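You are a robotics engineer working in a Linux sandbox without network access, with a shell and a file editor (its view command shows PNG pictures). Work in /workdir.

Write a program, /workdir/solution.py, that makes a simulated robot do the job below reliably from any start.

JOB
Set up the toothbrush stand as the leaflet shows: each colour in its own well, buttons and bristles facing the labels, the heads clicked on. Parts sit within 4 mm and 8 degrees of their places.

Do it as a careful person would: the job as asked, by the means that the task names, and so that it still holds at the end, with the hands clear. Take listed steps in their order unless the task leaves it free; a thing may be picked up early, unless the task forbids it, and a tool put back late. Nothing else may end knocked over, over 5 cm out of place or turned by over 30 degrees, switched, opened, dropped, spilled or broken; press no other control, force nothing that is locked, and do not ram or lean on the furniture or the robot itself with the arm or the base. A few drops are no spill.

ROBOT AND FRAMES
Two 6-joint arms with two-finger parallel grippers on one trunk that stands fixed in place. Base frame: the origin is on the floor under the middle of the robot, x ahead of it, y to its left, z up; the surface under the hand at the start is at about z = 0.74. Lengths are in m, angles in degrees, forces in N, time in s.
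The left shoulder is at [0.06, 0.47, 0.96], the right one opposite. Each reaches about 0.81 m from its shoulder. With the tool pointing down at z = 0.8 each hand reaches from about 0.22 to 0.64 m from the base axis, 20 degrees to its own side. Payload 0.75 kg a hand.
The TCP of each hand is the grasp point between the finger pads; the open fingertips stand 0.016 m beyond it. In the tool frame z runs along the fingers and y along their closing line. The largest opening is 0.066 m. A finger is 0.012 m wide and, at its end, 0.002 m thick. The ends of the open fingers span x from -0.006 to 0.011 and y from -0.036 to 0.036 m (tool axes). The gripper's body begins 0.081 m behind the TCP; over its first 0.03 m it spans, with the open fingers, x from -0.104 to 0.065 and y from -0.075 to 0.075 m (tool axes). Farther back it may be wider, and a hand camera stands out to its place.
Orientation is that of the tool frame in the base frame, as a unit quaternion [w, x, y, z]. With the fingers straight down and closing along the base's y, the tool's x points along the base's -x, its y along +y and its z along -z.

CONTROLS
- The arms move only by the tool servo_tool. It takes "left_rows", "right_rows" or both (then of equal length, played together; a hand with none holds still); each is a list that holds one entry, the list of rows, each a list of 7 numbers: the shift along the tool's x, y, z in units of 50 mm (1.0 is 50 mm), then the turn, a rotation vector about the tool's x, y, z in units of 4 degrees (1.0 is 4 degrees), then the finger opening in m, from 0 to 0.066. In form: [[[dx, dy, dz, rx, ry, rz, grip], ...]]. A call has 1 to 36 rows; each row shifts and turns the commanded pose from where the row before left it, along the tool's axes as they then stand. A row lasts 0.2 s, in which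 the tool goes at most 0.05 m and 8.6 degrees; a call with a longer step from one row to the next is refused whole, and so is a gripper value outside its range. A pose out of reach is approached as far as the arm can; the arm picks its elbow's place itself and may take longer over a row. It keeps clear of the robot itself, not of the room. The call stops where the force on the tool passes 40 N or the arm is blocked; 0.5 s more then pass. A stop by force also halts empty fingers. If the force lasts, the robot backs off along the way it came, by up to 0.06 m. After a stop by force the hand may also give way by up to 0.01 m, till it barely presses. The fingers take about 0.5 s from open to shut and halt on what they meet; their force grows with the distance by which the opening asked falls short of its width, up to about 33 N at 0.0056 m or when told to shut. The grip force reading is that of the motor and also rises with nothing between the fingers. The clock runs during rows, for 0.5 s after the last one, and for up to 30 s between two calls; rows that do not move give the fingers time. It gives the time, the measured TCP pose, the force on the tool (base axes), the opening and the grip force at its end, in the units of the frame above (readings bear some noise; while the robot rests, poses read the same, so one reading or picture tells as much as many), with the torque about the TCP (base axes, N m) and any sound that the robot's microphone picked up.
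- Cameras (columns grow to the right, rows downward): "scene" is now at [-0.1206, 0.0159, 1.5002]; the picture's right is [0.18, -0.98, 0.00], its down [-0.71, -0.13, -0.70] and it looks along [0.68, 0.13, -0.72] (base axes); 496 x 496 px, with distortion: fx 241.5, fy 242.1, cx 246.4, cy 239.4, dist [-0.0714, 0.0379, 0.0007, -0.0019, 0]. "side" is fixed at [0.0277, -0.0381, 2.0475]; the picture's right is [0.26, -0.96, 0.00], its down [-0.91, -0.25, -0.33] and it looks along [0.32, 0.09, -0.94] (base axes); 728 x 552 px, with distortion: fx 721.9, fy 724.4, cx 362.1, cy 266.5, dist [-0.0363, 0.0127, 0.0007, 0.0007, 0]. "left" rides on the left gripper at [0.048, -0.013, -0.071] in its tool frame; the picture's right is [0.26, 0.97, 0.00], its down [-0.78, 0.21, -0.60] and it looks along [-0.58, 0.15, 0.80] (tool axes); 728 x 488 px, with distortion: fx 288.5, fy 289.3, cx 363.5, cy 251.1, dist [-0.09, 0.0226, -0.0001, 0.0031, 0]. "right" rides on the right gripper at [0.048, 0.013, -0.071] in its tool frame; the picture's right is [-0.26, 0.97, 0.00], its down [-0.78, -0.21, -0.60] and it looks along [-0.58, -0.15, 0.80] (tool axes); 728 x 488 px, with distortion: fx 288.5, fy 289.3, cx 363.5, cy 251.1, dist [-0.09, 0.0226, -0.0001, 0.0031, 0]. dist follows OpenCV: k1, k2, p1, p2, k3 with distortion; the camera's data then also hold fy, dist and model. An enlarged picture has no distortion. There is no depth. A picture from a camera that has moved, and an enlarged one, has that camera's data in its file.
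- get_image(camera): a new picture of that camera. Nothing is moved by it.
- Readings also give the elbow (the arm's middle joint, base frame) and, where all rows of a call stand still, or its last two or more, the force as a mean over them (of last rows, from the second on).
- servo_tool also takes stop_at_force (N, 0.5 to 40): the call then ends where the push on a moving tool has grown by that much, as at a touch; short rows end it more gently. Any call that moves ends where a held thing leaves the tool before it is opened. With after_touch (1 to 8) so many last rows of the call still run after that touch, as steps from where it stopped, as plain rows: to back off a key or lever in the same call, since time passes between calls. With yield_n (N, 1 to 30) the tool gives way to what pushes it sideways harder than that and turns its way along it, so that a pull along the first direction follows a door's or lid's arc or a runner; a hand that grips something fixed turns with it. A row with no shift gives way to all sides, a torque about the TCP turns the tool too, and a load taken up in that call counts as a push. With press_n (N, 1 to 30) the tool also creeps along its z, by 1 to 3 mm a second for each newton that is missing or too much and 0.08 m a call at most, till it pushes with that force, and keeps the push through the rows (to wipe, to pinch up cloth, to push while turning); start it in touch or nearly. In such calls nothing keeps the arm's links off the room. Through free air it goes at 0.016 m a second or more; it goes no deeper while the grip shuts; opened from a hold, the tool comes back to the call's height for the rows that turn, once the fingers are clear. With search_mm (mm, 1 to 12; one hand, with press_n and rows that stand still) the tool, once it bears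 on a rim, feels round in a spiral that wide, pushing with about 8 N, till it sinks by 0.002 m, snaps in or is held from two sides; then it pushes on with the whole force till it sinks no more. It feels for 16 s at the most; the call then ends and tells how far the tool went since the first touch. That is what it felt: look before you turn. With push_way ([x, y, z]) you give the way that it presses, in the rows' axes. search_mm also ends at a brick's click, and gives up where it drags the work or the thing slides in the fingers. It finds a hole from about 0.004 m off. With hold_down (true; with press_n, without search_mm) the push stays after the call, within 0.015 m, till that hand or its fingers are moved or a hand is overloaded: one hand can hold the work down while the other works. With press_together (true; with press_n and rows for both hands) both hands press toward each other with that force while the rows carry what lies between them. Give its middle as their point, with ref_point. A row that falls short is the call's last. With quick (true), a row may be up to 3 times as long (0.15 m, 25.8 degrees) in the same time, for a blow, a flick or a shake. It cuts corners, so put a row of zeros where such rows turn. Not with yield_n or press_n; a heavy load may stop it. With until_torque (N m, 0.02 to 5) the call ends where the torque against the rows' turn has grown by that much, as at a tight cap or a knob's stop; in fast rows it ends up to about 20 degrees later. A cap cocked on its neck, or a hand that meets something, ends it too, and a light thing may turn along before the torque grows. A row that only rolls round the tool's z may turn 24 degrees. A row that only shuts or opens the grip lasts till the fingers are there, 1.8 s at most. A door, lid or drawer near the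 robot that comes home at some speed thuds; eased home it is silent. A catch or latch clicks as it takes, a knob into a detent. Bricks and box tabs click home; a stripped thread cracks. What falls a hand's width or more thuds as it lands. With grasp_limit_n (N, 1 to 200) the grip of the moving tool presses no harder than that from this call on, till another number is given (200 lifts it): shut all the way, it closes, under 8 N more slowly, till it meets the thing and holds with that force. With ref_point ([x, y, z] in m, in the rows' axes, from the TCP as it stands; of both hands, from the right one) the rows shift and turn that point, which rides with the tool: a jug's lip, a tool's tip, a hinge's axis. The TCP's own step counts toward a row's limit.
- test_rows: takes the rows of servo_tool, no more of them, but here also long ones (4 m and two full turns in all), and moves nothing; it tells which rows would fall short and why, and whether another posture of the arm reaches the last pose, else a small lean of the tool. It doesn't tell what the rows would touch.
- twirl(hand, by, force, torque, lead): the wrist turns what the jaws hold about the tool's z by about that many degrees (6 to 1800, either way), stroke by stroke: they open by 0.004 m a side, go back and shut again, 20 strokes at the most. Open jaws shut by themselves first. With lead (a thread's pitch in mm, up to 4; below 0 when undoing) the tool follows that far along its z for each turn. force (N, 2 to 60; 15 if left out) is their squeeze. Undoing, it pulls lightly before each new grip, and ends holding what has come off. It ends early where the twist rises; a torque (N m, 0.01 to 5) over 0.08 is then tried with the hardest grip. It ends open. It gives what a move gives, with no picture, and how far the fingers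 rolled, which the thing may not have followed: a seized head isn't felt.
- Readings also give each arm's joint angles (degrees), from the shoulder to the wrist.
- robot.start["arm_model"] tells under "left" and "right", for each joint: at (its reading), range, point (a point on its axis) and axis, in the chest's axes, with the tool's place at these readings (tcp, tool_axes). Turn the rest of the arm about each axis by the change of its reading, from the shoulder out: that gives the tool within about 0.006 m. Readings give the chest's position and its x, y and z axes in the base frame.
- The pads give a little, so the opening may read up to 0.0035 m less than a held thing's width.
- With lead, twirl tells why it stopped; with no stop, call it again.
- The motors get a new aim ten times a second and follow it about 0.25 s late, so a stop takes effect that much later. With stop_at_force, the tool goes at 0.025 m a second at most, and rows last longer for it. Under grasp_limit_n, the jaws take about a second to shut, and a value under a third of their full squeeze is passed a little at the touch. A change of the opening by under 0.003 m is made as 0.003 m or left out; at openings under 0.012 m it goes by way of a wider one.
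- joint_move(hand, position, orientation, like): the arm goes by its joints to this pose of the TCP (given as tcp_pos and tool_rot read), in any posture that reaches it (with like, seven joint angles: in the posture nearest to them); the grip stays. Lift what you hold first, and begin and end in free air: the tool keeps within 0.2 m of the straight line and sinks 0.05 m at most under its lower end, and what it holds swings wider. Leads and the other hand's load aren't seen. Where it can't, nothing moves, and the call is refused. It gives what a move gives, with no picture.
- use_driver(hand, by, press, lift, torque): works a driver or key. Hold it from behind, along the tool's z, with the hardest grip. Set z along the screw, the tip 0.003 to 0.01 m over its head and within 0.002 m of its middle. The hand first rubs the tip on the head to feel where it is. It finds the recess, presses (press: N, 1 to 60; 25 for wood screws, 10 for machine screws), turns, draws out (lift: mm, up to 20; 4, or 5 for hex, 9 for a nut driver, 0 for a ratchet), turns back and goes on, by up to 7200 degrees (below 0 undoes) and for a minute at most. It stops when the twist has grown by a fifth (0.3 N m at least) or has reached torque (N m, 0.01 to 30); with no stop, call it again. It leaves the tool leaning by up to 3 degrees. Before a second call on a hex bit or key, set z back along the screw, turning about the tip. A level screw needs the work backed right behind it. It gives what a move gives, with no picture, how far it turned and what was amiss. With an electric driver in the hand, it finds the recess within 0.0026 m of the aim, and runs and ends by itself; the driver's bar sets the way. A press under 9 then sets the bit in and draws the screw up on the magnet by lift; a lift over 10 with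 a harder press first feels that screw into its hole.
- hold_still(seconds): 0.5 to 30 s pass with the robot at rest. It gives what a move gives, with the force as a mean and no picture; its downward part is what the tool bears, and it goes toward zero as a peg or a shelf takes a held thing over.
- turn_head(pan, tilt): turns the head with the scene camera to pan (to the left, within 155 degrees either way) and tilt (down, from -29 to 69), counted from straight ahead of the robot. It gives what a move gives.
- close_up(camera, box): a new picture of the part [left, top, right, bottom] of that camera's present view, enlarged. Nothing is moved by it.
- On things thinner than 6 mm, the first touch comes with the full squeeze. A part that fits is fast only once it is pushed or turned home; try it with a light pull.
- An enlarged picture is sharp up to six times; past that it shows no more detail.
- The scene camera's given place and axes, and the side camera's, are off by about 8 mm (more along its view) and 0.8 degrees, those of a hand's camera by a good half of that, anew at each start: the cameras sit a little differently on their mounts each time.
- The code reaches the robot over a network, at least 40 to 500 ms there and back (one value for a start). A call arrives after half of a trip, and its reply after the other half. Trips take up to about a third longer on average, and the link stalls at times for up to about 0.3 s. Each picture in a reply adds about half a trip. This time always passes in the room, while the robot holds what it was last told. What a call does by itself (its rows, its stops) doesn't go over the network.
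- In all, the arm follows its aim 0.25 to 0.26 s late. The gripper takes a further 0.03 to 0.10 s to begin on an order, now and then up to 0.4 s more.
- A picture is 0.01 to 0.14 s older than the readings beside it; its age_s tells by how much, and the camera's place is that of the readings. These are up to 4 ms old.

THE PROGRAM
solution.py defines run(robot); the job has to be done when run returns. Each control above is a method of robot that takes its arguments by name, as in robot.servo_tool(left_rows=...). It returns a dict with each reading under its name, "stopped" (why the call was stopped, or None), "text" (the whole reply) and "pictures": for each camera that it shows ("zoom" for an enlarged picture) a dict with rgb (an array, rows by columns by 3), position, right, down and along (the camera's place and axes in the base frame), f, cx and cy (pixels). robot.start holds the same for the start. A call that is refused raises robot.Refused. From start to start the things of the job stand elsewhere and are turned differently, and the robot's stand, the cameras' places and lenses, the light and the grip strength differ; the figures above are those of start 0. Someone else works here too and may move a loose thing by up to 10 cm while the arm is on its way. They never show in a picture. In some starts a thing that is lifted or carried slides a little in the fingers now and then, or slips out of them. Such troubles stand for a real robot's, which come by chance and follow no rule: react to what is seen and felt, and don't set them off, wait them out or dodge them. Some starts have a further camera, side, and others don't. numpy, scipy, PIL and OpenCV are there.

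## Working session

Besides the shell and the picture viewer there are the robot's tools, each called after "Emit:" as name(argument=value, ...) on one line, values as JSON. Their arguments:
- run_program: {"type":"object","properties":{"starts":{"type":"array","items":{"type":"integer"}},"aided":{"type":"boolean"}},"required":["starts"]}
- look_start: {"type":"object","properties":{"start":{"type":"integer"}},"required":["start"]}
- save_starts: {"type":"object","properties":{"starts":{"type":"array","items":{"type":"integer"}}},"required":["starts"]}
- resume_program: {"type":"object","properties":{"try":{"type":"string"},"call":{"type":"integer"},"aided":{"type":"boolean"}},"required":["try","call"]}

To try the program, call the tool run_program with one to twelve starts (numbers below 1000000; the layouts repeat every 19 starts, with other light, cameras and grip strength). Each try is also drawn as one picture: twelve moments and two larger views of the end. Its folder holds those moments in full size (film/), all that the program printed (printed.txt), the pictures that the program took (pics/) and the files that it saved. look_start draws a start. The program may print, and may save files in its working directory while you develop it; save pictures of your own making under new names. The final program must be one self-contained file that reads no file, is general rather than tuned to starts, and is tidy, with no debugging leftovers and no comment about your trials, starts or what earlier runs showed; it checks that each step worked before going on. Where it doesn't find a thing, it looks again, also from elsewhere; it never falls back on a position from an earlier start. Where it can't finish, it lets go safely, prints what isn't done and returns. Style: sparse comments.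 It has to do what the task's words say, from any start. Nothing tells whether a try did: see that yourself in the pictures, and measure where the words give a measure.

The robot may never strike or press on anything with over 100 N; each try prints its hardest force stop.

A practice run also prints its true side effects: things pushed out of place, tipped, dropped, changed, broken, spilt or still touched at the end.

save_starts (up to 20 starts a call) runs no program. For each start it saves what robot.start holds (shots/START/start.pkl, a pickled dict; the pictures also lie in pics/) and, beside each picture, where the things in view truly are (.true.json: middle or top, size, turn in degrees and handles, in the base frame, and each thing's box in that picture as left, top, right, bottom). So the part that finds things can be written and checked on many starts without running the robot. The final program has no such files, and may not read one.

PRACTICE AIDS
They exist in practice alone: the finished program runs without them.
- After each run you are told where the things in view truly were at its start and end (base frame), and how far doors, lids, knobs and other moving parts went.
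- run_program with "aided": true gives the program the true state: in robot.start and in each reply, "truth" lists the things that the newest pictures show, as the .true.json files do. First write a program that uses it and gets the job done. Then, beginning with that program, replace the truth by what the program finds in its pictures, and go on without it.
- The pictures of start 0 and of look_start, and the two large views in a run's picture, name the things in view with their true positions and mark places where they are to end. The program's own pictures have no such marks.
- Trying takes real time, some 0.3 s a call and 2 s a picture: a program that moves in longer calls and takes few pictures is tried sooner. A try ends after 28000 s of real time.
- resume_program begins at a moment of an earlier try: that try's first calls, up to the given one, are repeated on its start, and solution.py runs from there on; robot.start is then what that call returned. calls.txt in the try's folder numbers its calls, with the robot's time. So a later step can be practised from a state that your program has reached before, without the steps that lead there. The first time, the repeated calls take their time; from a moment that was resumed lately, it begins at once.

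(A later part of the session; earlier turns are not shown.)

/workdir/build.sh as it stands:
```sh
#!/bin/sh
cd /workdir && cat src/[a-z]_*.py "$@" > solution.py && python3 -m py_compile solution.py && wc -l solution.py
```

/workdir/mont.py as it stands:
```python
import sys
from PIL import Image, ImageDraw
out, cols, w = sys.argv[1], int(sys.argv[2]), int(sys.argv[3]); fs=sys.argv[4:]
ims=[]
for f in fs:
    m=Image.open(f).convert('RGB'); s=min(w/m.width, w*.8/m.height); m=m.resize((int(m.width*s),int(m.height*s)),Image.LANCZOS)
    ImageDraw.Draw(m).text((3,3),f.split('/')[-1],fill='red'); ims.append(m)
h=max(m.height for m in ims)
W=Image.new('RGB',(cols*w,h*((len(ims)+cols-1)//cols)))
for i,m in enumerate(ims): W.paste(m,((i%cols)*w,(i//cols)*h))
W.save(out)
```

Emit:
run_program(starts=[19,20,21,22,23,24,25,26,27,28], aided=true)

```text
start 19: the program ran to its end; ended at 0 s after 0 calls; force stops 0; side effects: none; picture: runs/022_start19/film.png
truly, at the start (base frame, m): toothbrush stand middle [0.361, 0.069, 0.753], turned -67.0 degrees; pink brush handle middle [0.576, 0.253, 0.831], turned -60.0 degrees; pink ring middle [0.482, 0.138, 0.744], turned -134.0 degrees; brush hood middle [0.602, -0.142, 0.785], turned -1.0 degrees; blue brush handle middle [0.357, 0.442, 0.831], turned -138.0 degrees; blue ring middle [0.511, 0.052, 0.744], turned 4.0 degrees; brush hood middle [0.443, -0.1, 0.785], turned -41.0 degrees; green brush handle middle [0.364, 0.325, 0.831], turned -55.0 degrees; green ring middle [0.508, 0.189, 0.744], turned -84.0 degrees; brush hood middle [0.513, -0.231, 0.785], turned -9.0 degrees; sand timer middle [0.486, -0.011, 0.781], turned 127.0 degrees; brush head middle [0.308, -0.129, 0.786], turned -68.0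 degrees; brush head middle [0.325, -0.171, 0.786], turned -68.0 degrees; brush head middle [0.341, -0.213, 0.786], turned -68.0 degrees; peg block middle [0.326, -0.171, 0.75], turned -68.0 degrees; toothbrush stand leaflet middle [0.744, 0.161, 0.873], turned -93.0 degrees
truly, at the end (base frame, m): toothbrush stand middle [0.361, 0.069, 0.753], turned -67.0 degrees; pink brush handle middle [0.576, 0.253, 0.831], turned -60.0 degrees; pink ring middle [0.482, 0.138, 0.744], turned -134.0 degrees; brush hood middle [0.602, -0.142, 0.785], turned -1.0 degrees; blue brush handle middle [0.357, 0.442, 0.831], turned -138.0 degrees; blue ring middle [0.511, 0.052, 0.744], turned 4.0 degrees; brush hood middle [0.443, -0.1, 0.785], turned -41.0 degrees; green brush handle middle [0.364, 0.325, 0.831], turned -55.0 degrees; green ring middle [0.508, 0.189, 0.744], turned -84.0 degrees; brush hood middle [0.513, -0.231, 0.785], turned -9.0 degrees; sand timer middle [0.486, -0.011, 0.781], turned 127.0 degrees; brush head middle [0.308, -0.129, 0.786], turned -68.0 degrees; brush head middle [0.325, -0.171, 0.786], turned -68.0 degrees; brush head middle [0.341, -0.213, 0.786], turned -68.0 degrees; peg block middle [0.326, -0.171, 0.75], turned -68.0 degrees; toothbrush stand leaflet middle [0.744, 0.161, 0.873], turned -93.0 degrees
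Traceback (most recent call last):
  File "solution.py", line 1407, in run
    try: experiment(cell)
         ~~~~~~~~~~^^^^^^
  File "solution.py", line 1411, in experiment
    begin(cell); out = dict(start={k: v for k, v in cell.robot.start.items()}, shots=[])
    ^^^^^
NameError: name 'begin' is not defined

real 0 cpu 1

start 20: the program ran to its end; ended at 0 s after 0 calls; force stops 0; side effects: none; picture: runs/022_start20/film.png
truly, at the start (base frame, m): toothbrush stand middle [0.424, 0.095, 0.753], turned -94.0 degrees; pink brush handle middle [0.475, 0.341, 0.831], turned -94.0 degrees; pink ring middle [0.426, 0.372, 0.744], turned -40.0 degrees; brush hood middle [0.574, -0.213, 0.785], turned -47.0 degrees; blue brush handle middle [0.531, 0.306, 0.831], turned -98.0 degrees; blue ring middle [0.513, 0.174, 0.744], turned 17.0 degrees; brush hood middle [0.255, -0.1, 0.785], turned 2.0 degrees; green brush handle middle [0.619, 0.202, 0.831], turned -84.0 degrees; green ring middle [0.395, 0.476, 0.744], turned 94.0 degrees; brush hood middle [0.543, -0.032, 0.785], turned -81.0 degrees; sand timer middle [0.342, 0.136, 0.781], turned -153.0 degrees; brush head middle [0.363, -0.088, 0.786], turned -76.0 degrees; brush head middle [0.374, -0.132, 0.786], turned -76.0 degrees; brush head middle [0.385, -0.175, 0.786], turned -76.0 degrees; peg block middle [0.375, -0.132, 0.75], turned -76.0 degrees
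truly, at the end (base frame, m): toothbrush stand middle [0.424, 0.095, 0.753], turned -94.0 degrees; pink brush handle middle [0.475, 0.341, 0.831], turned -94.0 degrees; pink ring middle [0.426, 0.372, 0.744], turned -40.0 degrees; brush hood middle [0.574, -0.213, 0.785], turned -47.0 degrees; blue brush handle middle [0.531, 0.306, 0.831], turned -98.0 degrees; blue ring middle [0.513, 0.174, 0.744], turned 17.0 degrees; brush hood middle [0.255, -0.1, 0.785], turned 2.0 degrees; green brush handle middle [0.619, 0.202, 0.831], turned -84.0 degrees; green ring middle [0.395, 0.476, 0.744], turned 94.0 degrees; brush hood middle [0.543, -0.032, 0.785], turned -81.0 degrees; sand timer middle [0.342, 0.136, 0.781], turned -153.0 degrees; brush head middle [0.363, -0.088, 0.786], turned -76.0 degrees; brush head middle [0.374, -0.132, 0.786], turned -76.0 degrees; brush head middle [0.385, -0.175, 0.786], turned -76.0 degrees; peg block middle [0.375, -0.132, 0.75], turned -76.0 degrees
Traceback (most recent call last):
  File "solution.py", line 1407, in run
    try: experiment(cell)
         ~~~~~~~~~~^^^^^^
  File "solution.py", line 1411, in experiment
    begin(cell); out = dict(start={k: v for k, v in cell.robot.start.items()}, shots=[])
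    ^^^^^
NameError: name 'begin' is not defined

real 0 cpu 1

start 21: the program ran to its end; ended at 0 s after 0 calls; force stops 0; side effects: none; picture: runs/022_start21/film.png
truly, at the start (base frame, m): toothbrush stand middle [0.5, 0.169, 0.753], turned 112.0 degrees; pink brush handle middle [0.635, 0.349, 0.831], turned -82.0 degrees; pink ring middle [0.588, 0.364, 0.744], turned -148.0 degrees; brush hood middle [0.301, 0.164, 0.785], turned 172.0 degrees; blue brush handle middle [0.479, 0.342, 0.831], turned -73.0 degrees; blue ring middle [0.357, 0.115, 0.744], turned 2.0 degrees; brush hood middle [0.301, 0.087, 0.785], turned -68.0 degrees; green brush handle middle [0.637, 0.234, 0.831], turned -74.0 degrees; green ring middle [0.267, 0.291, 0.744], turned 121.0 degrees; brush hood middle [0.583, -0.2, 0.785], turned 164.0 degrees; sand timer middle [0.497, -0.232, 0.781], turned 128.0 degrees; brush head middle [0.502, -0.008, 0.786], turned -93.0 degrees; brush head middle [0.5, -0.053, 0.786], turned -93.0 degrees; brush head middle [0.497, -0.098, 0.786], turned -93.0 degrees; peg block middle [0.501, -0.053, 0.75], turned -93.0 degrees
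truly, at the end (base frame, m): toothbrush stand middle [0.5, 0.169, 0.753], turned 112.0 degrees; pink brush handle middle [0.635, 0.349, 0.831], turned -82.0 degrees; pink ring middle [0.588, 0.364, 0.744], turned -148.0 degrees; brush hood middle [0.301, 0.164, 0.785], turned 172.0 degrees; blue brush handle middle [0.479, 0.342, 0.831], turned -73.0 degrees; blue ring middle [0.357, 0.115, 0.744], turned 2.0 degrees; brush hood middle [0.301, 0.087, 0.785], turned -68.0 degrees; green brush handle middle [0.637, 0.234, 0.831], turned -74.0 degrees; green ring middle [0.267, 0.291, 0.744], turned 121.0 degrees; brush hood middle [0.583, -0.2, 0.785], turned 164.0 degrees; sand timer middle [0.497, -0.232, 0.781], turned 128.0 degrees; brush head middle [0.502, -0.008, 0.786], turned -93.0 degrees; brush head middle [0.5, -0.053, 0.786], turned -93.0 degrees; brush head middle [0.497, -0.098, 0.786], turned -93.0 degrees; peg block middle [0.501, -0.053, 0.75], turned -93.0 degrees
Traceback (most recent call last):
  File "solution.py", line 1407, in run
    try: experiment(cell)
         ~~~~~~~~~~^^^^^^
  File "solution.py", line 1411, in experiment
    begin(cell); out = dict(start={k: v for k, v in cell.robot.start.items()}, shots=[])
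    ^^^^^
NameError: name 'begin' is not defined

real 0 cpu 1

start 22: the program ran to its end; ended at 0 s after 0 calls; force stops 0; side effects: none; picture: runs/022_start22/film.png
truly, at the start (base frame, m): toothbrush stand middle [0.436, 0.224, 0.753], turned -175.0 degrees; pink brush handle middle [0.394, 0.401, 0.831], turned -88.0 degrees; pink ring middle [0.3, 0.311, 0.744], turned 177.0 degrees; brush hood middle [0.5, -0.184, 0.785], turned 96.0 degrees; blue brush handle middle [0.539, 0.36, 0.831], turned -114.0 degrees; blue ring middle [0.238, 0.245, 0.744], turned -93.0 degrees; brush hood middle [0.348, 0.083, 0.785], turned -5.0 degrees; green brush handle middle [0.484, 0.333, 0.831], turned -61.0 degrees; green ring middle [0.391, 0.495, 0.744], turned -79.0 degrees; brush hood middle [0.518, 0.133, 0.785], turned -69.0 degrees; sand timer middle [0.258, 0.072, 0.781], turned -114.0 degrees; brush head middle [0.301, -0.049, 0.786], turned -88.0 degrees; brush head middle [0.303, -0.094, 0.786], turned -88.0 degrees; brush head middle [0.305, -0.139, 0.786], turned -88.0 degrees; peg block middle [0.304, -0.094, 0.75], turned -88.0 degrees; toothbrush stand leaflet middle [0.708, 0.039, 0.873], turned -93.0 degrees
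truly, at the end (base frame, m): toothbrush stand middle [0.436, 0.224, 0.753], turned -175.0 degrees; pink brush handle middle [0.394, 0.401, 0.831], turned -88.0 degrees; pink ring middle [0.3, 0.311, 0.744], turned 177.0 degrees; brush hood middle [0.5, -0.184, 0.785], turned 96.0 degrees; blue brush handle middle [0.539, 0.36, 0.831], turned -114.0 degrees; blue ring middle [0.238, 0.245, 0.744], turned -93.0 degrees; brush hood middle [0.348, 0.083, 0.785], turned -5.0 degrees; green brush handle middle [0.484, 0.333, 0.831], turned -61.0 degrees; green ring middle [0.391, 0.495, 0.744], turned -79.0 degrees; brush hood middle [0.518, 0.133, 0.785], turned -69.0 degrees; sand timer middle [0.258, 0.072, 0.781], turned -114.0 degrees; brush head middle [0.301, -0.049, 0.786], turned -88.0 degrees; brush head middle [0.303, -0.094, 0.786], turned -88.0 degrees; brush head middle [0.305, -0.139, 0.786], turned -88.0 degrees; peg block middle [0.304, -0.094, 0.75], turned -88.0 degrees; toothbrush stand leaflet middle [0.708, 0.039, 0.873], turned -93.0 degrees
Traceback (most recent call last):
  File "solution.py", line 1407, in run
    try: experiment(cell)
         ~~~~~~~~~~^^^^^^
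  File "solution.py", line 1411, in experiment
    begin(cell); out = dict(start={k: v for k, v in cell.robot.start.items()}, shots=[])
    ^^^^^
NameError: name 'begin' is not defined

real 0 cpu 1

start 23: the program ran to its end; ended at 0 s after 0 calls; force stops 0; side effects: none; picture: runs/022_start23/film.png
truly, at the start (base frame, m): toothbrush stand middle [0.514, 0.073, 0.753], turned -112.0 degrees; pink brush handle middle [0.346, 0.278, 0.831], turned -113.0 degrees; pink ring middle [0.316, 0.38, 0.744], turned 56.0 degrees; brush hood middle [0.235, -0.117, 0.785], turned -40.0 degrees; blue brush handle middle [0.429, 0.429, 0.831], turned -124.0 degrees; blue ring middle [0.401, 0.084, 0.744], turned -164.0 degrees; brush hood middle [0.588, -0.102, 0.785], turned 81.0 degrees; green brush handle middle [0.395, 0.211, 0.831], turned -99.0 degrees; green ring middle [0.378, 0.387, 0.744], turned -124.0 degrees; brush hood middle [0.499, -0.306, 0.785], turned -92.0 degrees; sand timer middle [0.344, 0.043, 0.781], turned -47.0 degrees; brush head middle [0.366, -0.099, 0.786], turned -65.0 degrees; brush head middle [0.385, -0.14, 0.786], turned -65.0 degrees; brush head middle [0.404, -0.181, 0.786], turned -65.0 degrees; peg block middle [0.386, -0.14, 0.75], turned -65.0 degrees
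truly, at the end (base frame, m): toothbrush stand middle [0.514, 0.073, 0.753], turned -112.0 degrees; pink brush handle middle [0.346, 0.278, 0.831], turned -113.0 degrees; pink ring middle [0.316, 0.38, 0.744], turned 56.0 degrees; brush hood middle [0.235, -0.117, 0.785], turned -40.0 degrees; blue brush handle middle [0.429, 0.429, 0.831], turned -124.0 degrees; blue ring middle [0.401, 0.084, 0.744], turned -164.0 degrees; brush hood middle [0.588, -0.102, 0.785], turned 81.0 degrees; green brush handle middle [0.395, 0.211, 0.831], turned -99.0 degrees; green ring middle [0.378, 0.387, 0.744], turned -124.0 degrees; brush hood middle [0.499, -0.306, 0.785], turned -92.0 degrees; sand timer middle [0.344, 0.043, 0.781], turned -47.0 degrees; brush head middle [0.366, -0.099, 0.786], turned -65.0 degrees; brush head middle [0.385, -0.14, 0.786], turned -65.0 degrees; brush head middle [0.404, -0.181, 0.786], turned -65.0 degrees; peg block middle [0.386, -0.14, 0.75], turned -65.0 degrees
Traceback (most recent call last):
  File "solution.py", line 1407, in run
    try: experiment(cell)
         ~~~~~~~~~~^^^^^^
  File "solution.py", line 1411, in experiment
    begin(cell); out = dict(start={k: v for k, v in cell.robot.start.items()}, shots=[])
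    ^^^^^
NameError: name 'begin' is not defined

real 0 cpu 1

start 24: the program ran to its end; ended at 0 s after 0 calls; force stops 0; side effects: none; picture: runs/022_start24/film.png
truly, at the start (base frame, m): toothbrush stand middle [0.467, 0.193, 0.753], turned 161.0 degrees; pink brush handle middle [0.516, 0.387, 0.831], turned -71.0 degrees; pink ring middle [0.409, 0.362, 0.744], turned -16.0 degrees; brush hood middle [0.457, -0.155, 0.785], turned 21.0 degrees; blue brush handle middle [0.487, 0.465, 0.831], turned -79.0 degrees; blue ring middle [0.282, 0.288, 0.744], turned 108.0 degrees; brush hood middle [0.656, 0.093, 0.785], turned -13.0 degrees; green brush handle middle [0.516, 0.303, 0.831], turned -81.0 degrees; green ring middle [0.569, 0.433, 0.744], turned -56.0 degrees; brush hood middle [0.574, -0.158, 0.785], turned -44.0 degrees; sand timer middle [0.512, 0.077, 0.781], turned 93.0 degrees; brush head middle [0.583, 0.032, 0.786], turned -95.0 degrees; brush head middle [0.579, -0.013, 0.786], turned -95.0 degrees; brush head middle [0.576, -0.057, 0.786], turned -95.0 degrees; peg block middle [0.58, -0.013, 0.75], turned -95.0 degrees
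truly, at the end (base frame, m): toothbrush stand middle [0.467, 0.193, 0.753], turned 161.0 degrees; pink brush handle middle [0.516, 0.387, 0.831], turned -71.0 degrees; pink ring middle [0.409, 0.362, 0.744], turned -16.0 degrees; brush hood middle [0.457, -0.155, 0.785], turned 21.0 degrees; blue brush handle middle [0.487, 0.465, 0.831], turned -79.0 degrees; blue ring middle [0.282, 0.288, 0.744], turned 108.0 degrees; brush hood middle [0.656, 0.093, 0.785], turned -13.0 degrees; green brush handle middle [0.516, 0.303, 0.831], turned -81.0 degrees; green ring middle [0.569, 0.433, 0.744], turned -56.0 degrees; brush hood middle [0.574, -0.158, 0.785], turned -44.0 degrees; sand timer middle [0.512, 0.077, 0.781], turned 93.0 degrees; brush head middle [0.583, 0.032, 0.786], turned -95.0 degrees; brush head middle [0.579, -0.013, 0.786], turned -95.0 degrees; brush head middle [0.576, -0.057, 0.786], turned -95.0 degrees; peg block middle [0.58, -0.013, 0.75], turned -95.0 degrees
Traceback (most recent call last):
  File "solution.py", line 1407, in run
    try: experiment(cell)
         ~~~~~~~~~~^^^^^^
  File "solution.py", line 1411, in experiment
    begin(cell); out = dict(start={k: v for k, v in cell.robot.start.items()}, shots=[])
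    ^^^^^
NameError: name 'begin' is not defined

real 0 cpu 1

start 25: the program ran to its end; ended at 0 s after 0 calls; force stops 0; side effects: none; picture: runs/022_start25/film.png
truly, at the start (base frame, m): toothbrush stand middle [0.518, 0.147, 0.753], turned 4.0 degrees; pink brush handle middle [0.546, 0.314, 0.831], turned -55.0 degrees; pink ring middle [0.346, 0.308, 0.744], turned -142.0 degrees; brush hood middle [0.218, 0.031, 0.785], turned 8.0 degrees; blue brush handle middle [0.449, 0.429, 0.831], turned -127.0 degrees; blue ring middle [0.547, 0.249, 0.744], turned -74.0 degrees; brush hood middle [0.544, -0.164, 0.785], turned 62.0 degrees; green brush handle middle [0.44, 0.266, 0.831], turned -106.0 degrees; green ring middle [0.486, 0.283, 0.744], turned 86.0 degrees; brush hood middle [0.277, 0.016, 0.785], turned 112.0 degrees; sand timer middle [0.359, 0.164, 0.781], turned 117.0 degrees; brush head middle [0.412, 0.025, 0.786], turned -65.0 degrees; brush head middle [0.431, -0.015, 0.786], turned -65.0 degrees; brush head middle [0.45, -0.056, 0.786], turned -65.0 degrees; peg block middle [0.432, -0.015, 0.75], turned -65.0 degrees; toothbrush stand leaflet middle [0.751, 0.216, 0.873], turned -91.0 degrees
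truly, at the end (base frame, m): toothbrush stand middle [0.518, 0.147, 0.753], turned 4.0 degrees; pink brush handle middle [0.546, 0.314, 0.831], turned -55.0 degrees; pink ring middle [0.346, 0.308, 0.744], turned -142.0 degrees; brush hood middle [0.218, 0.031, 0.785], turned 8.0 degrees; blue brush handle middle [0.449, 0.429, 0.831], turned -127.0 degrees; blue ring middle [0.547, 0.249, 0.744], turned -74.0 degrees; brush hood middle [0.544, -0.164, 0.785], turned 62.0 degrees; green brush handle middle [0.44, 0.266, 0.831], turned -106.0 degrees; green ring middle [0.486, 0.283, 0.744], turned 86.0 degrees; brush hood middle [0.277, 0.016, 0.785], turned 112.0 degrees; sand timer middle [0.359, 0.164, 0.781], turned 117.0 degrees; brush head middle [0.412, 0.025, 0.786], turned -65.0 degrees; brush head middle [0.431, -0.015, 0.786], turned -65.0 degrees; brush head middle [0.45, -0.056, 0.786], turned -65.0 degrees; peg block middle [0.432, -0.015, 0.75], turned -65.0 degrees; toothbrush stand leaflet middle [0.751, 0.216, 0.873], turned -91.0 degrees
Traceback (most recent call last):
  File "solution.py", line 1407, in run
    try: experiment(cell)
         ~~~~~~~~~~^^^^^^
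  File "solution.py", line 1411, in experiment
    begin(cell); out = dict(start={k: v for k, v in cell.robot.start.items()}, shots=[])
    ^^^^^
NameError: name 'begin' is not defined

real 0 cpu 1

start 26: the program ran to its end; ended at 0 s after 0 calls; force stops 0; side effects: none; picture: runs/022_start26/film.png
truly, at the start (base frame, m): toothbrush stand middle [0.583, 0.146, 0.753], turned -83.0 degrees; pink brush handle middle [0.402, 0.271, 0.831], turned -44.0 degrees; pink ring middle [0.421, 0.355, 0.744], turned -169.0 degrees; brush hood middle [0.277, -0.145, 0.785], turned 135.0 degrees; blue brush handle middle [0.531, 0.387, 0.831], turned -82.0 degrees; blue ring middle [0.512, 0.324, 0.744], turned 116.0 degrees; brush hood middle [0.474, 0.08, 0.785], turned -162.0 degrees; green brush handle middle [0.484, 0.259, 0.831], turned -86.0 degrees; green ring middle [0.486, 0.134, 0.744], turned 62.0 degrees; brush hood middle [0.493, -0.013, 0.785], turned 107.0 degrees; sand timer middle [0.4, 0.138, 0.781], turned 91.0 degrees; brush head middle [0.46, -0.11, 0.786], turned -92.0 degrees; brush head middle [0.459, -0.155, 0.786], turned -92.0 degrees; brush head middle [0.457, -0.2, 0.786], turned -92.0 degrees; peg block middle [0.46, -0.155, 0.75], turned -92.0 degrees
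truly, at the end (base frame, m): toothbrush stand middle [0.583, 0.146, 0.753], turned -83.0 degrees; pink brush handle middle [0.402, 0.271, 0.831], turned -44.0 degrees; pink ring middle [0.421, 0.355, 0.744], turned -169.0 degrees; brush hood middle [0.277, -0.145, 0.785], turned 135.0 degrees; blue brush handle middle [0.531, 0.387, 0.831], turned -82.0 degrees; blue ring middle [0.512, 0.324, 0.744], turned 116.0 degrees; brush hood middle [0.474, 0.08, 0.785], turned -162.0 degrees; green brush handle middle [0.484, 0.259, 0.831], turned -86.0 degrees; green ring middle [0.486, 0.134, 0.744], turned 62.0 degrees; brush hood middle [0.493, -0.013, 0.785], turned 107.0 degrees; sand timer middle [0.4, 0.138, 0.781], turned 91.0 degrees; brush head middle [0.46, -0.11, 0.786], turned -92.0 degrees; brush head middle [0.459, -0.155, 0.786], turned -92.0 degrees; brush head middle [0.457, -0.2, 0.786], turned -92.0 degrees; peg block middle [0.46, -0.155, 0.75], turned -92.0 degrees
Traceback (most recent call last):
  File "solution.py", line 1407, in run
    try: experiment(cell)
         ~~~~~~~~~~^^^^^^
  File "solution.py", line 1411, in experiment
    begin(cell); out = dict(start={k: v for k, v in cell.robot.start.items()}, shots=[])
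    ^^^^^
NameError: name 'begin' is not defined

real 0 cpu 1

start 27: the program ran to its end; ended at 0 s after 0 calls; force stops 0; side effects: none; picture: runs/022_start27/film.png
truly, at the start (base frame, m): toothbrush stand middle [0.533, 0.031, 0.753], turned 156.0 degrees; pink brush handle middle [0.591, 0.262, 0.831], turned -70.0 degrees; pink ring middle [0.378, 0.117, 0.744], turned -20.0 degrees; brush hood middle [0.534, 0.161, 0.785], turned 66.0 degrees; blue brush handle middle [0.662, 0.325, 0.831], turned -141.0 degrees; blue ring middle [0.345, 0.191, 0.744], turned -141.0 degrees; brush hood middle [0.282, -0.014, 0.785], turned -22.0 degrees; green brush handle middle [0.404, 0.234, 0.831], turned -52.0 degrees; green ring middle [0.552, 0.336, 0.744], turned 145.0 degrees; brush hood middle [0.337, -0.103, 0.785], turned -3.0 degrees; sand timer middle [0.281, -0.185, 0.781], turned -172.0 degrees; brush head middle [0.484, -0.114, 0.786], turned -88.0 degrees; brush head middle [0.486, -0.159, 0.786], turned -88.0 degrees; brush head middle [0.488, -0.204, 0.786], turned -88.0 degrees; peg block middle [0.487, -0.159, 0.75], turned -88.0 degrees
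truly, at the end (base frame, m): toothbrush stand middle [0.533, 0.031, 0.753], turned 156.0 degrees; pink brush handle middle [0.591, 0.262, 0.831], turned -70.0 degrees; pink ring middle [0.378, 0.117, 0.744], turned -20.0 degrees; brush hood middle [0.534, 0.161, 0.785], turned 66.0 degrees; blue brush handle middle [0.662, 0.325, 0.831], turned -141.0 degrees; blue ring middle [0.345, 0.191, 0.744], turned -141.0 degrees; brush hood middle [0.282, -0.014, 0.785], turned -22.0 degrees; green brush handle middle [0.404, 0.234, 0.831], turned -52.0 degrees; green ring middle [0.552, 0.336, 0.744], turned 145.0 degrees; brush hood middle [0.337, -0.103, 0.785], turned -3.0 degrees; sand timer middle [0.281, -0.185, 0.781], turned -172.0 degrees; brush head middle [0.484, -0.114, 0.786], turned -88.0 degrees; brush head middle [0.486, -0.159, 0.786], turned -88.0 degrees; brush head middle [0.488, -0.204, 0.786], turned -88.0 degrees; peg block middle [0.487, -0.159, 0.75], turned -88.0 degrees
Traceback (most recent call last):
  File "solution.py", line 1407, in run
    try: experiment(cell)
         ~~~~~~~~~~^^^^^^
  File "solution.py", line 1411, in experiment
    begin(cell); out = dict(start={k: v for k, v in cell.robot.start.items()}, shots=[])
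    ^^^^^
NameError: name 'begin' is not defined

real 0 cpu 0

start 28: the program ran to its end; ended at 0 s after 0 calls; force stops 0; side effects: none; picture: runs/022_start28/film.png
truly, at the start (base frame, m): toothbrush stand middle [0.54, 0.18, 0.753], turned 109.0 degrees; pink brush handle middle [0.457, 0.388, 0.831], turned -100.0 degrees; pink ring middle [0.46, 0.642, 0.744], turned -72.0 degrees; brush hood middle [0.397, 0.127, 0.785], turned 105.0 degrees; blue brush handle middle [0.643, 0.513, 0.831], turned -113.0 degrees; blue ring middle [0.348, 0.367, 0.744], turned 178.0 degrees; brush hood middle [0.655, 0.102, 0.785], turned 62.0 degrees; green brush handle middle [0.54, 0.352, 0.831], turned -62.0 degrees; green ring middle [0.589, 0.437, 0.744], turned -49.0 degrees; brush hood middle [0.397, 0.049, 0.785], turned 180.0 degrees; sand timer middle [0.391, 0.261, 0.781], turned 50.0 degrees; brush head middle [0.388, -0.023, 0.786], turned -66.0 degrees; brush head middle [0.406, -0.064, 0.786], turned -66.0 degrees; brush head middle [0.425, -0.105, 0.786], turned -66.0 degrees; peg block middle [0.407, -0.064, 0.75], turned -66.0 degrees
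truly, at the end (base frame, m): toothbrush stand middle [0.54, 0.18, 0.753], turned 109.0 degrees; pink brush handle middle [0.457, 0.388, 0.831], turned -100.0 degrees; pink ring middle [0.46, 0.642, 0.744], turned -72.0 degrees; brush hood middle [0.397, 0.127, 0.785], turned 105.0 degrees; blue brush handle middle [0.643, 0.513, 0.831], turned -113.0 degrees; blue ring middle [0.348, 0.367, 0.744], turned 178.0 degrees; brush hood middle [0.655, 0.102, 0.785], turned 62.0 degrees; green brush handle middle [0.54, 0.352, 0.831], turned -62.0 degrees; green ring middle [0.589, 0.437, 0.744], turned -49.0 degrees; brush hood middle [0.397, 0.049, 0.785], turned 180.0 degrees; sand timer middle [0.391, 0.261, 0.781], turned 50.0 degrees; brush head middle [0.388, -0.023, 0.786], turned -66.0 degrees; brush head middle [0.406, -0.064, 0.786], turned -66.0 degrees; brush head middle [0.425, -0.105, 0.786], turned -66.0 degrees; peg block middle [0.407, -0.064, 0.75], turned -66.0 degrees
Traceback (most recent call last):
  File "solution.py", line 1407, in run
    try: experiment(cell)
         ~~~~~~~~~~^^^^^^
  File "solution.py", line 1411, in experiment
    begin(cell); out = dict(start={k: v for k, v in cell.robot.start.items()}, shots=[])
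    ^^^^^
NameError: name 'begin' is not defined

real 0 cpu 1
```

```bash
cd /workdir; sed -n 1,6p exp/x4.py >> dev.py; tail -7 dev.py; ./build.sh dev.py exp/x8.py; rm -rf runs/022*
```

```text
    finally: pickle.dump(FITS, open('fits.pkl', 'wb')); pickle.dump(TRACE, open('trace.pkl', 'wb')); print('real', round(time.time() - t0), 'cpu', round(time.process_time()))
def begin(cell):
    for arm in cell.arms:
        up = shift(z=1.12 - arm.tool.pose[2, 3]) @ arm.tool.pose
        arm.line(shift(*(arm.mount[:3, 3] - up[:3, 3]) * [.15, .15, 0]) @ up, .03)
    for arm in cell.arms:
        arm.follow([arm.home]); arm.arrive(arm.home)
1433 solution.py
```

Emit:
run_program(starts=[24], aided=true)

```text
start 24: the program ran to its end; ended at 62 s after 32 calls; force stops 0; side effects: none; picture: runs/023_start24/film.png
truly, at the start (base frame, m): toothbrush stand middle [0.467, 0.193, 0.753], turned 161.0 degrees; pink brush handle middle [0.516, 0.387, 0.831], turned -71.0 degrees; pink ring middle [0.409, 0.362, 0.744], turned -16.0 degrees; brush hood middle [0.457, -0.155, 0.785], turned 21.0 degrees; blue brush handle middle [0.487, 0.465, 0.831], turned -79.0 degrees; blue ring middle [0.282, 0.288, 0.744], turned 108.0 degrees; brush hood middle [0.656, 0.093, 0.785], turned -13.0 degrees; green brush handle middle [0.516, 0.303, 0.831], turned -81.0 degrees; green ring middle [0.569, 0.433, 0.744], turned -56.0 degrees; brush hood middle [0.574, -0.158, 0.785], turned -44.0 degrees; sand timer middle [0.512, 0.077, 0.781], turned 93.0 degrees; brush head middle [0.583, 0.032, 0.786], turned -95.0 degrees; brush head middle [0.579, -0.013, 0.786], turned -95.0 degrees; brush head middle [0.576, -0.057, 0.786], turned -95.0 degrees;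 peg block middle [0.58, -0.013, 0.75], turned -95.0 degrees
truly, at the end (base frame, m): toothbrush stand middle [0.467, 0.193, 0.753], turned 161.0 degrees; pink brush handle middle [0.516, 0.387, 0.831], turned -71.0 degrees; pink ring middle [0.409, 0.362, 0.744], turned -16.0 degrees; brush hood middle [0.457, -0.155, 0.785], turned 21.0 degrees; blue brush handle middle [0.487, 0.465, 0.831], turned -79.0 degrees; blue ring middle [0.282, 0.288, 0.744], turned 108.0 degrees; brush hood middle [0.656, 0.093, 0.785], turned -13.0 degrees; green brush handle middle [0.516, 0.303, 0.831], turned -81.0 degrees; green ring middle [0.569, 0.433, 0.744], turned -56.0 degrees; brush hood middle [0.574, -0.158, 0.785], turned -44.0 degrees; sand timer middle [0.512, 0.077, 0.781], turned 93.0 degrees; brush head middle [0.583, 0.032, 0.786], turned -95.0 degrees; brush head middle [0.579, -0.013, 0.786], turned -95.0 degrees; brush head middle [0.576, -0.057, 0.786], turned -95.0 degrees
real 31 cpu 1
```

```bash
cd /workdir; ls runs/023_start24/pics | tr '\n' ' '; python3 mont.py /tmp/m.png 4 470 runs/023_start24/pics/*zoom.png
```

```text
000_left.json 000_left.png 000_right.json 000_right.png 000_scene.json 000_scene.png 000_side.json 000_side.png 010_zoom.json 010_zoom.png 011_zoom.json 011_zoom.png 012_zoom.json 012_zoom.png 013_zoom.json 013_zoom.png 014_zoom.json 014_zoom.png 015_zoom.json 015_zoom.png 016_zoom.json 016_zoom.png 017_zoom.json 017_zoom.png 019_zoom.json 019_zoom.png 020_zoom.json 020_zoom.png 021_zoom.json 021_zoom.png 022_zoom.json 022_zoom.png 026_zoom.json 026_zoom.png 030_zoom.json 030_zoom.png 036_zoom.json 036_zoom.png 040_zoom.json 040_zoom.png 
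```

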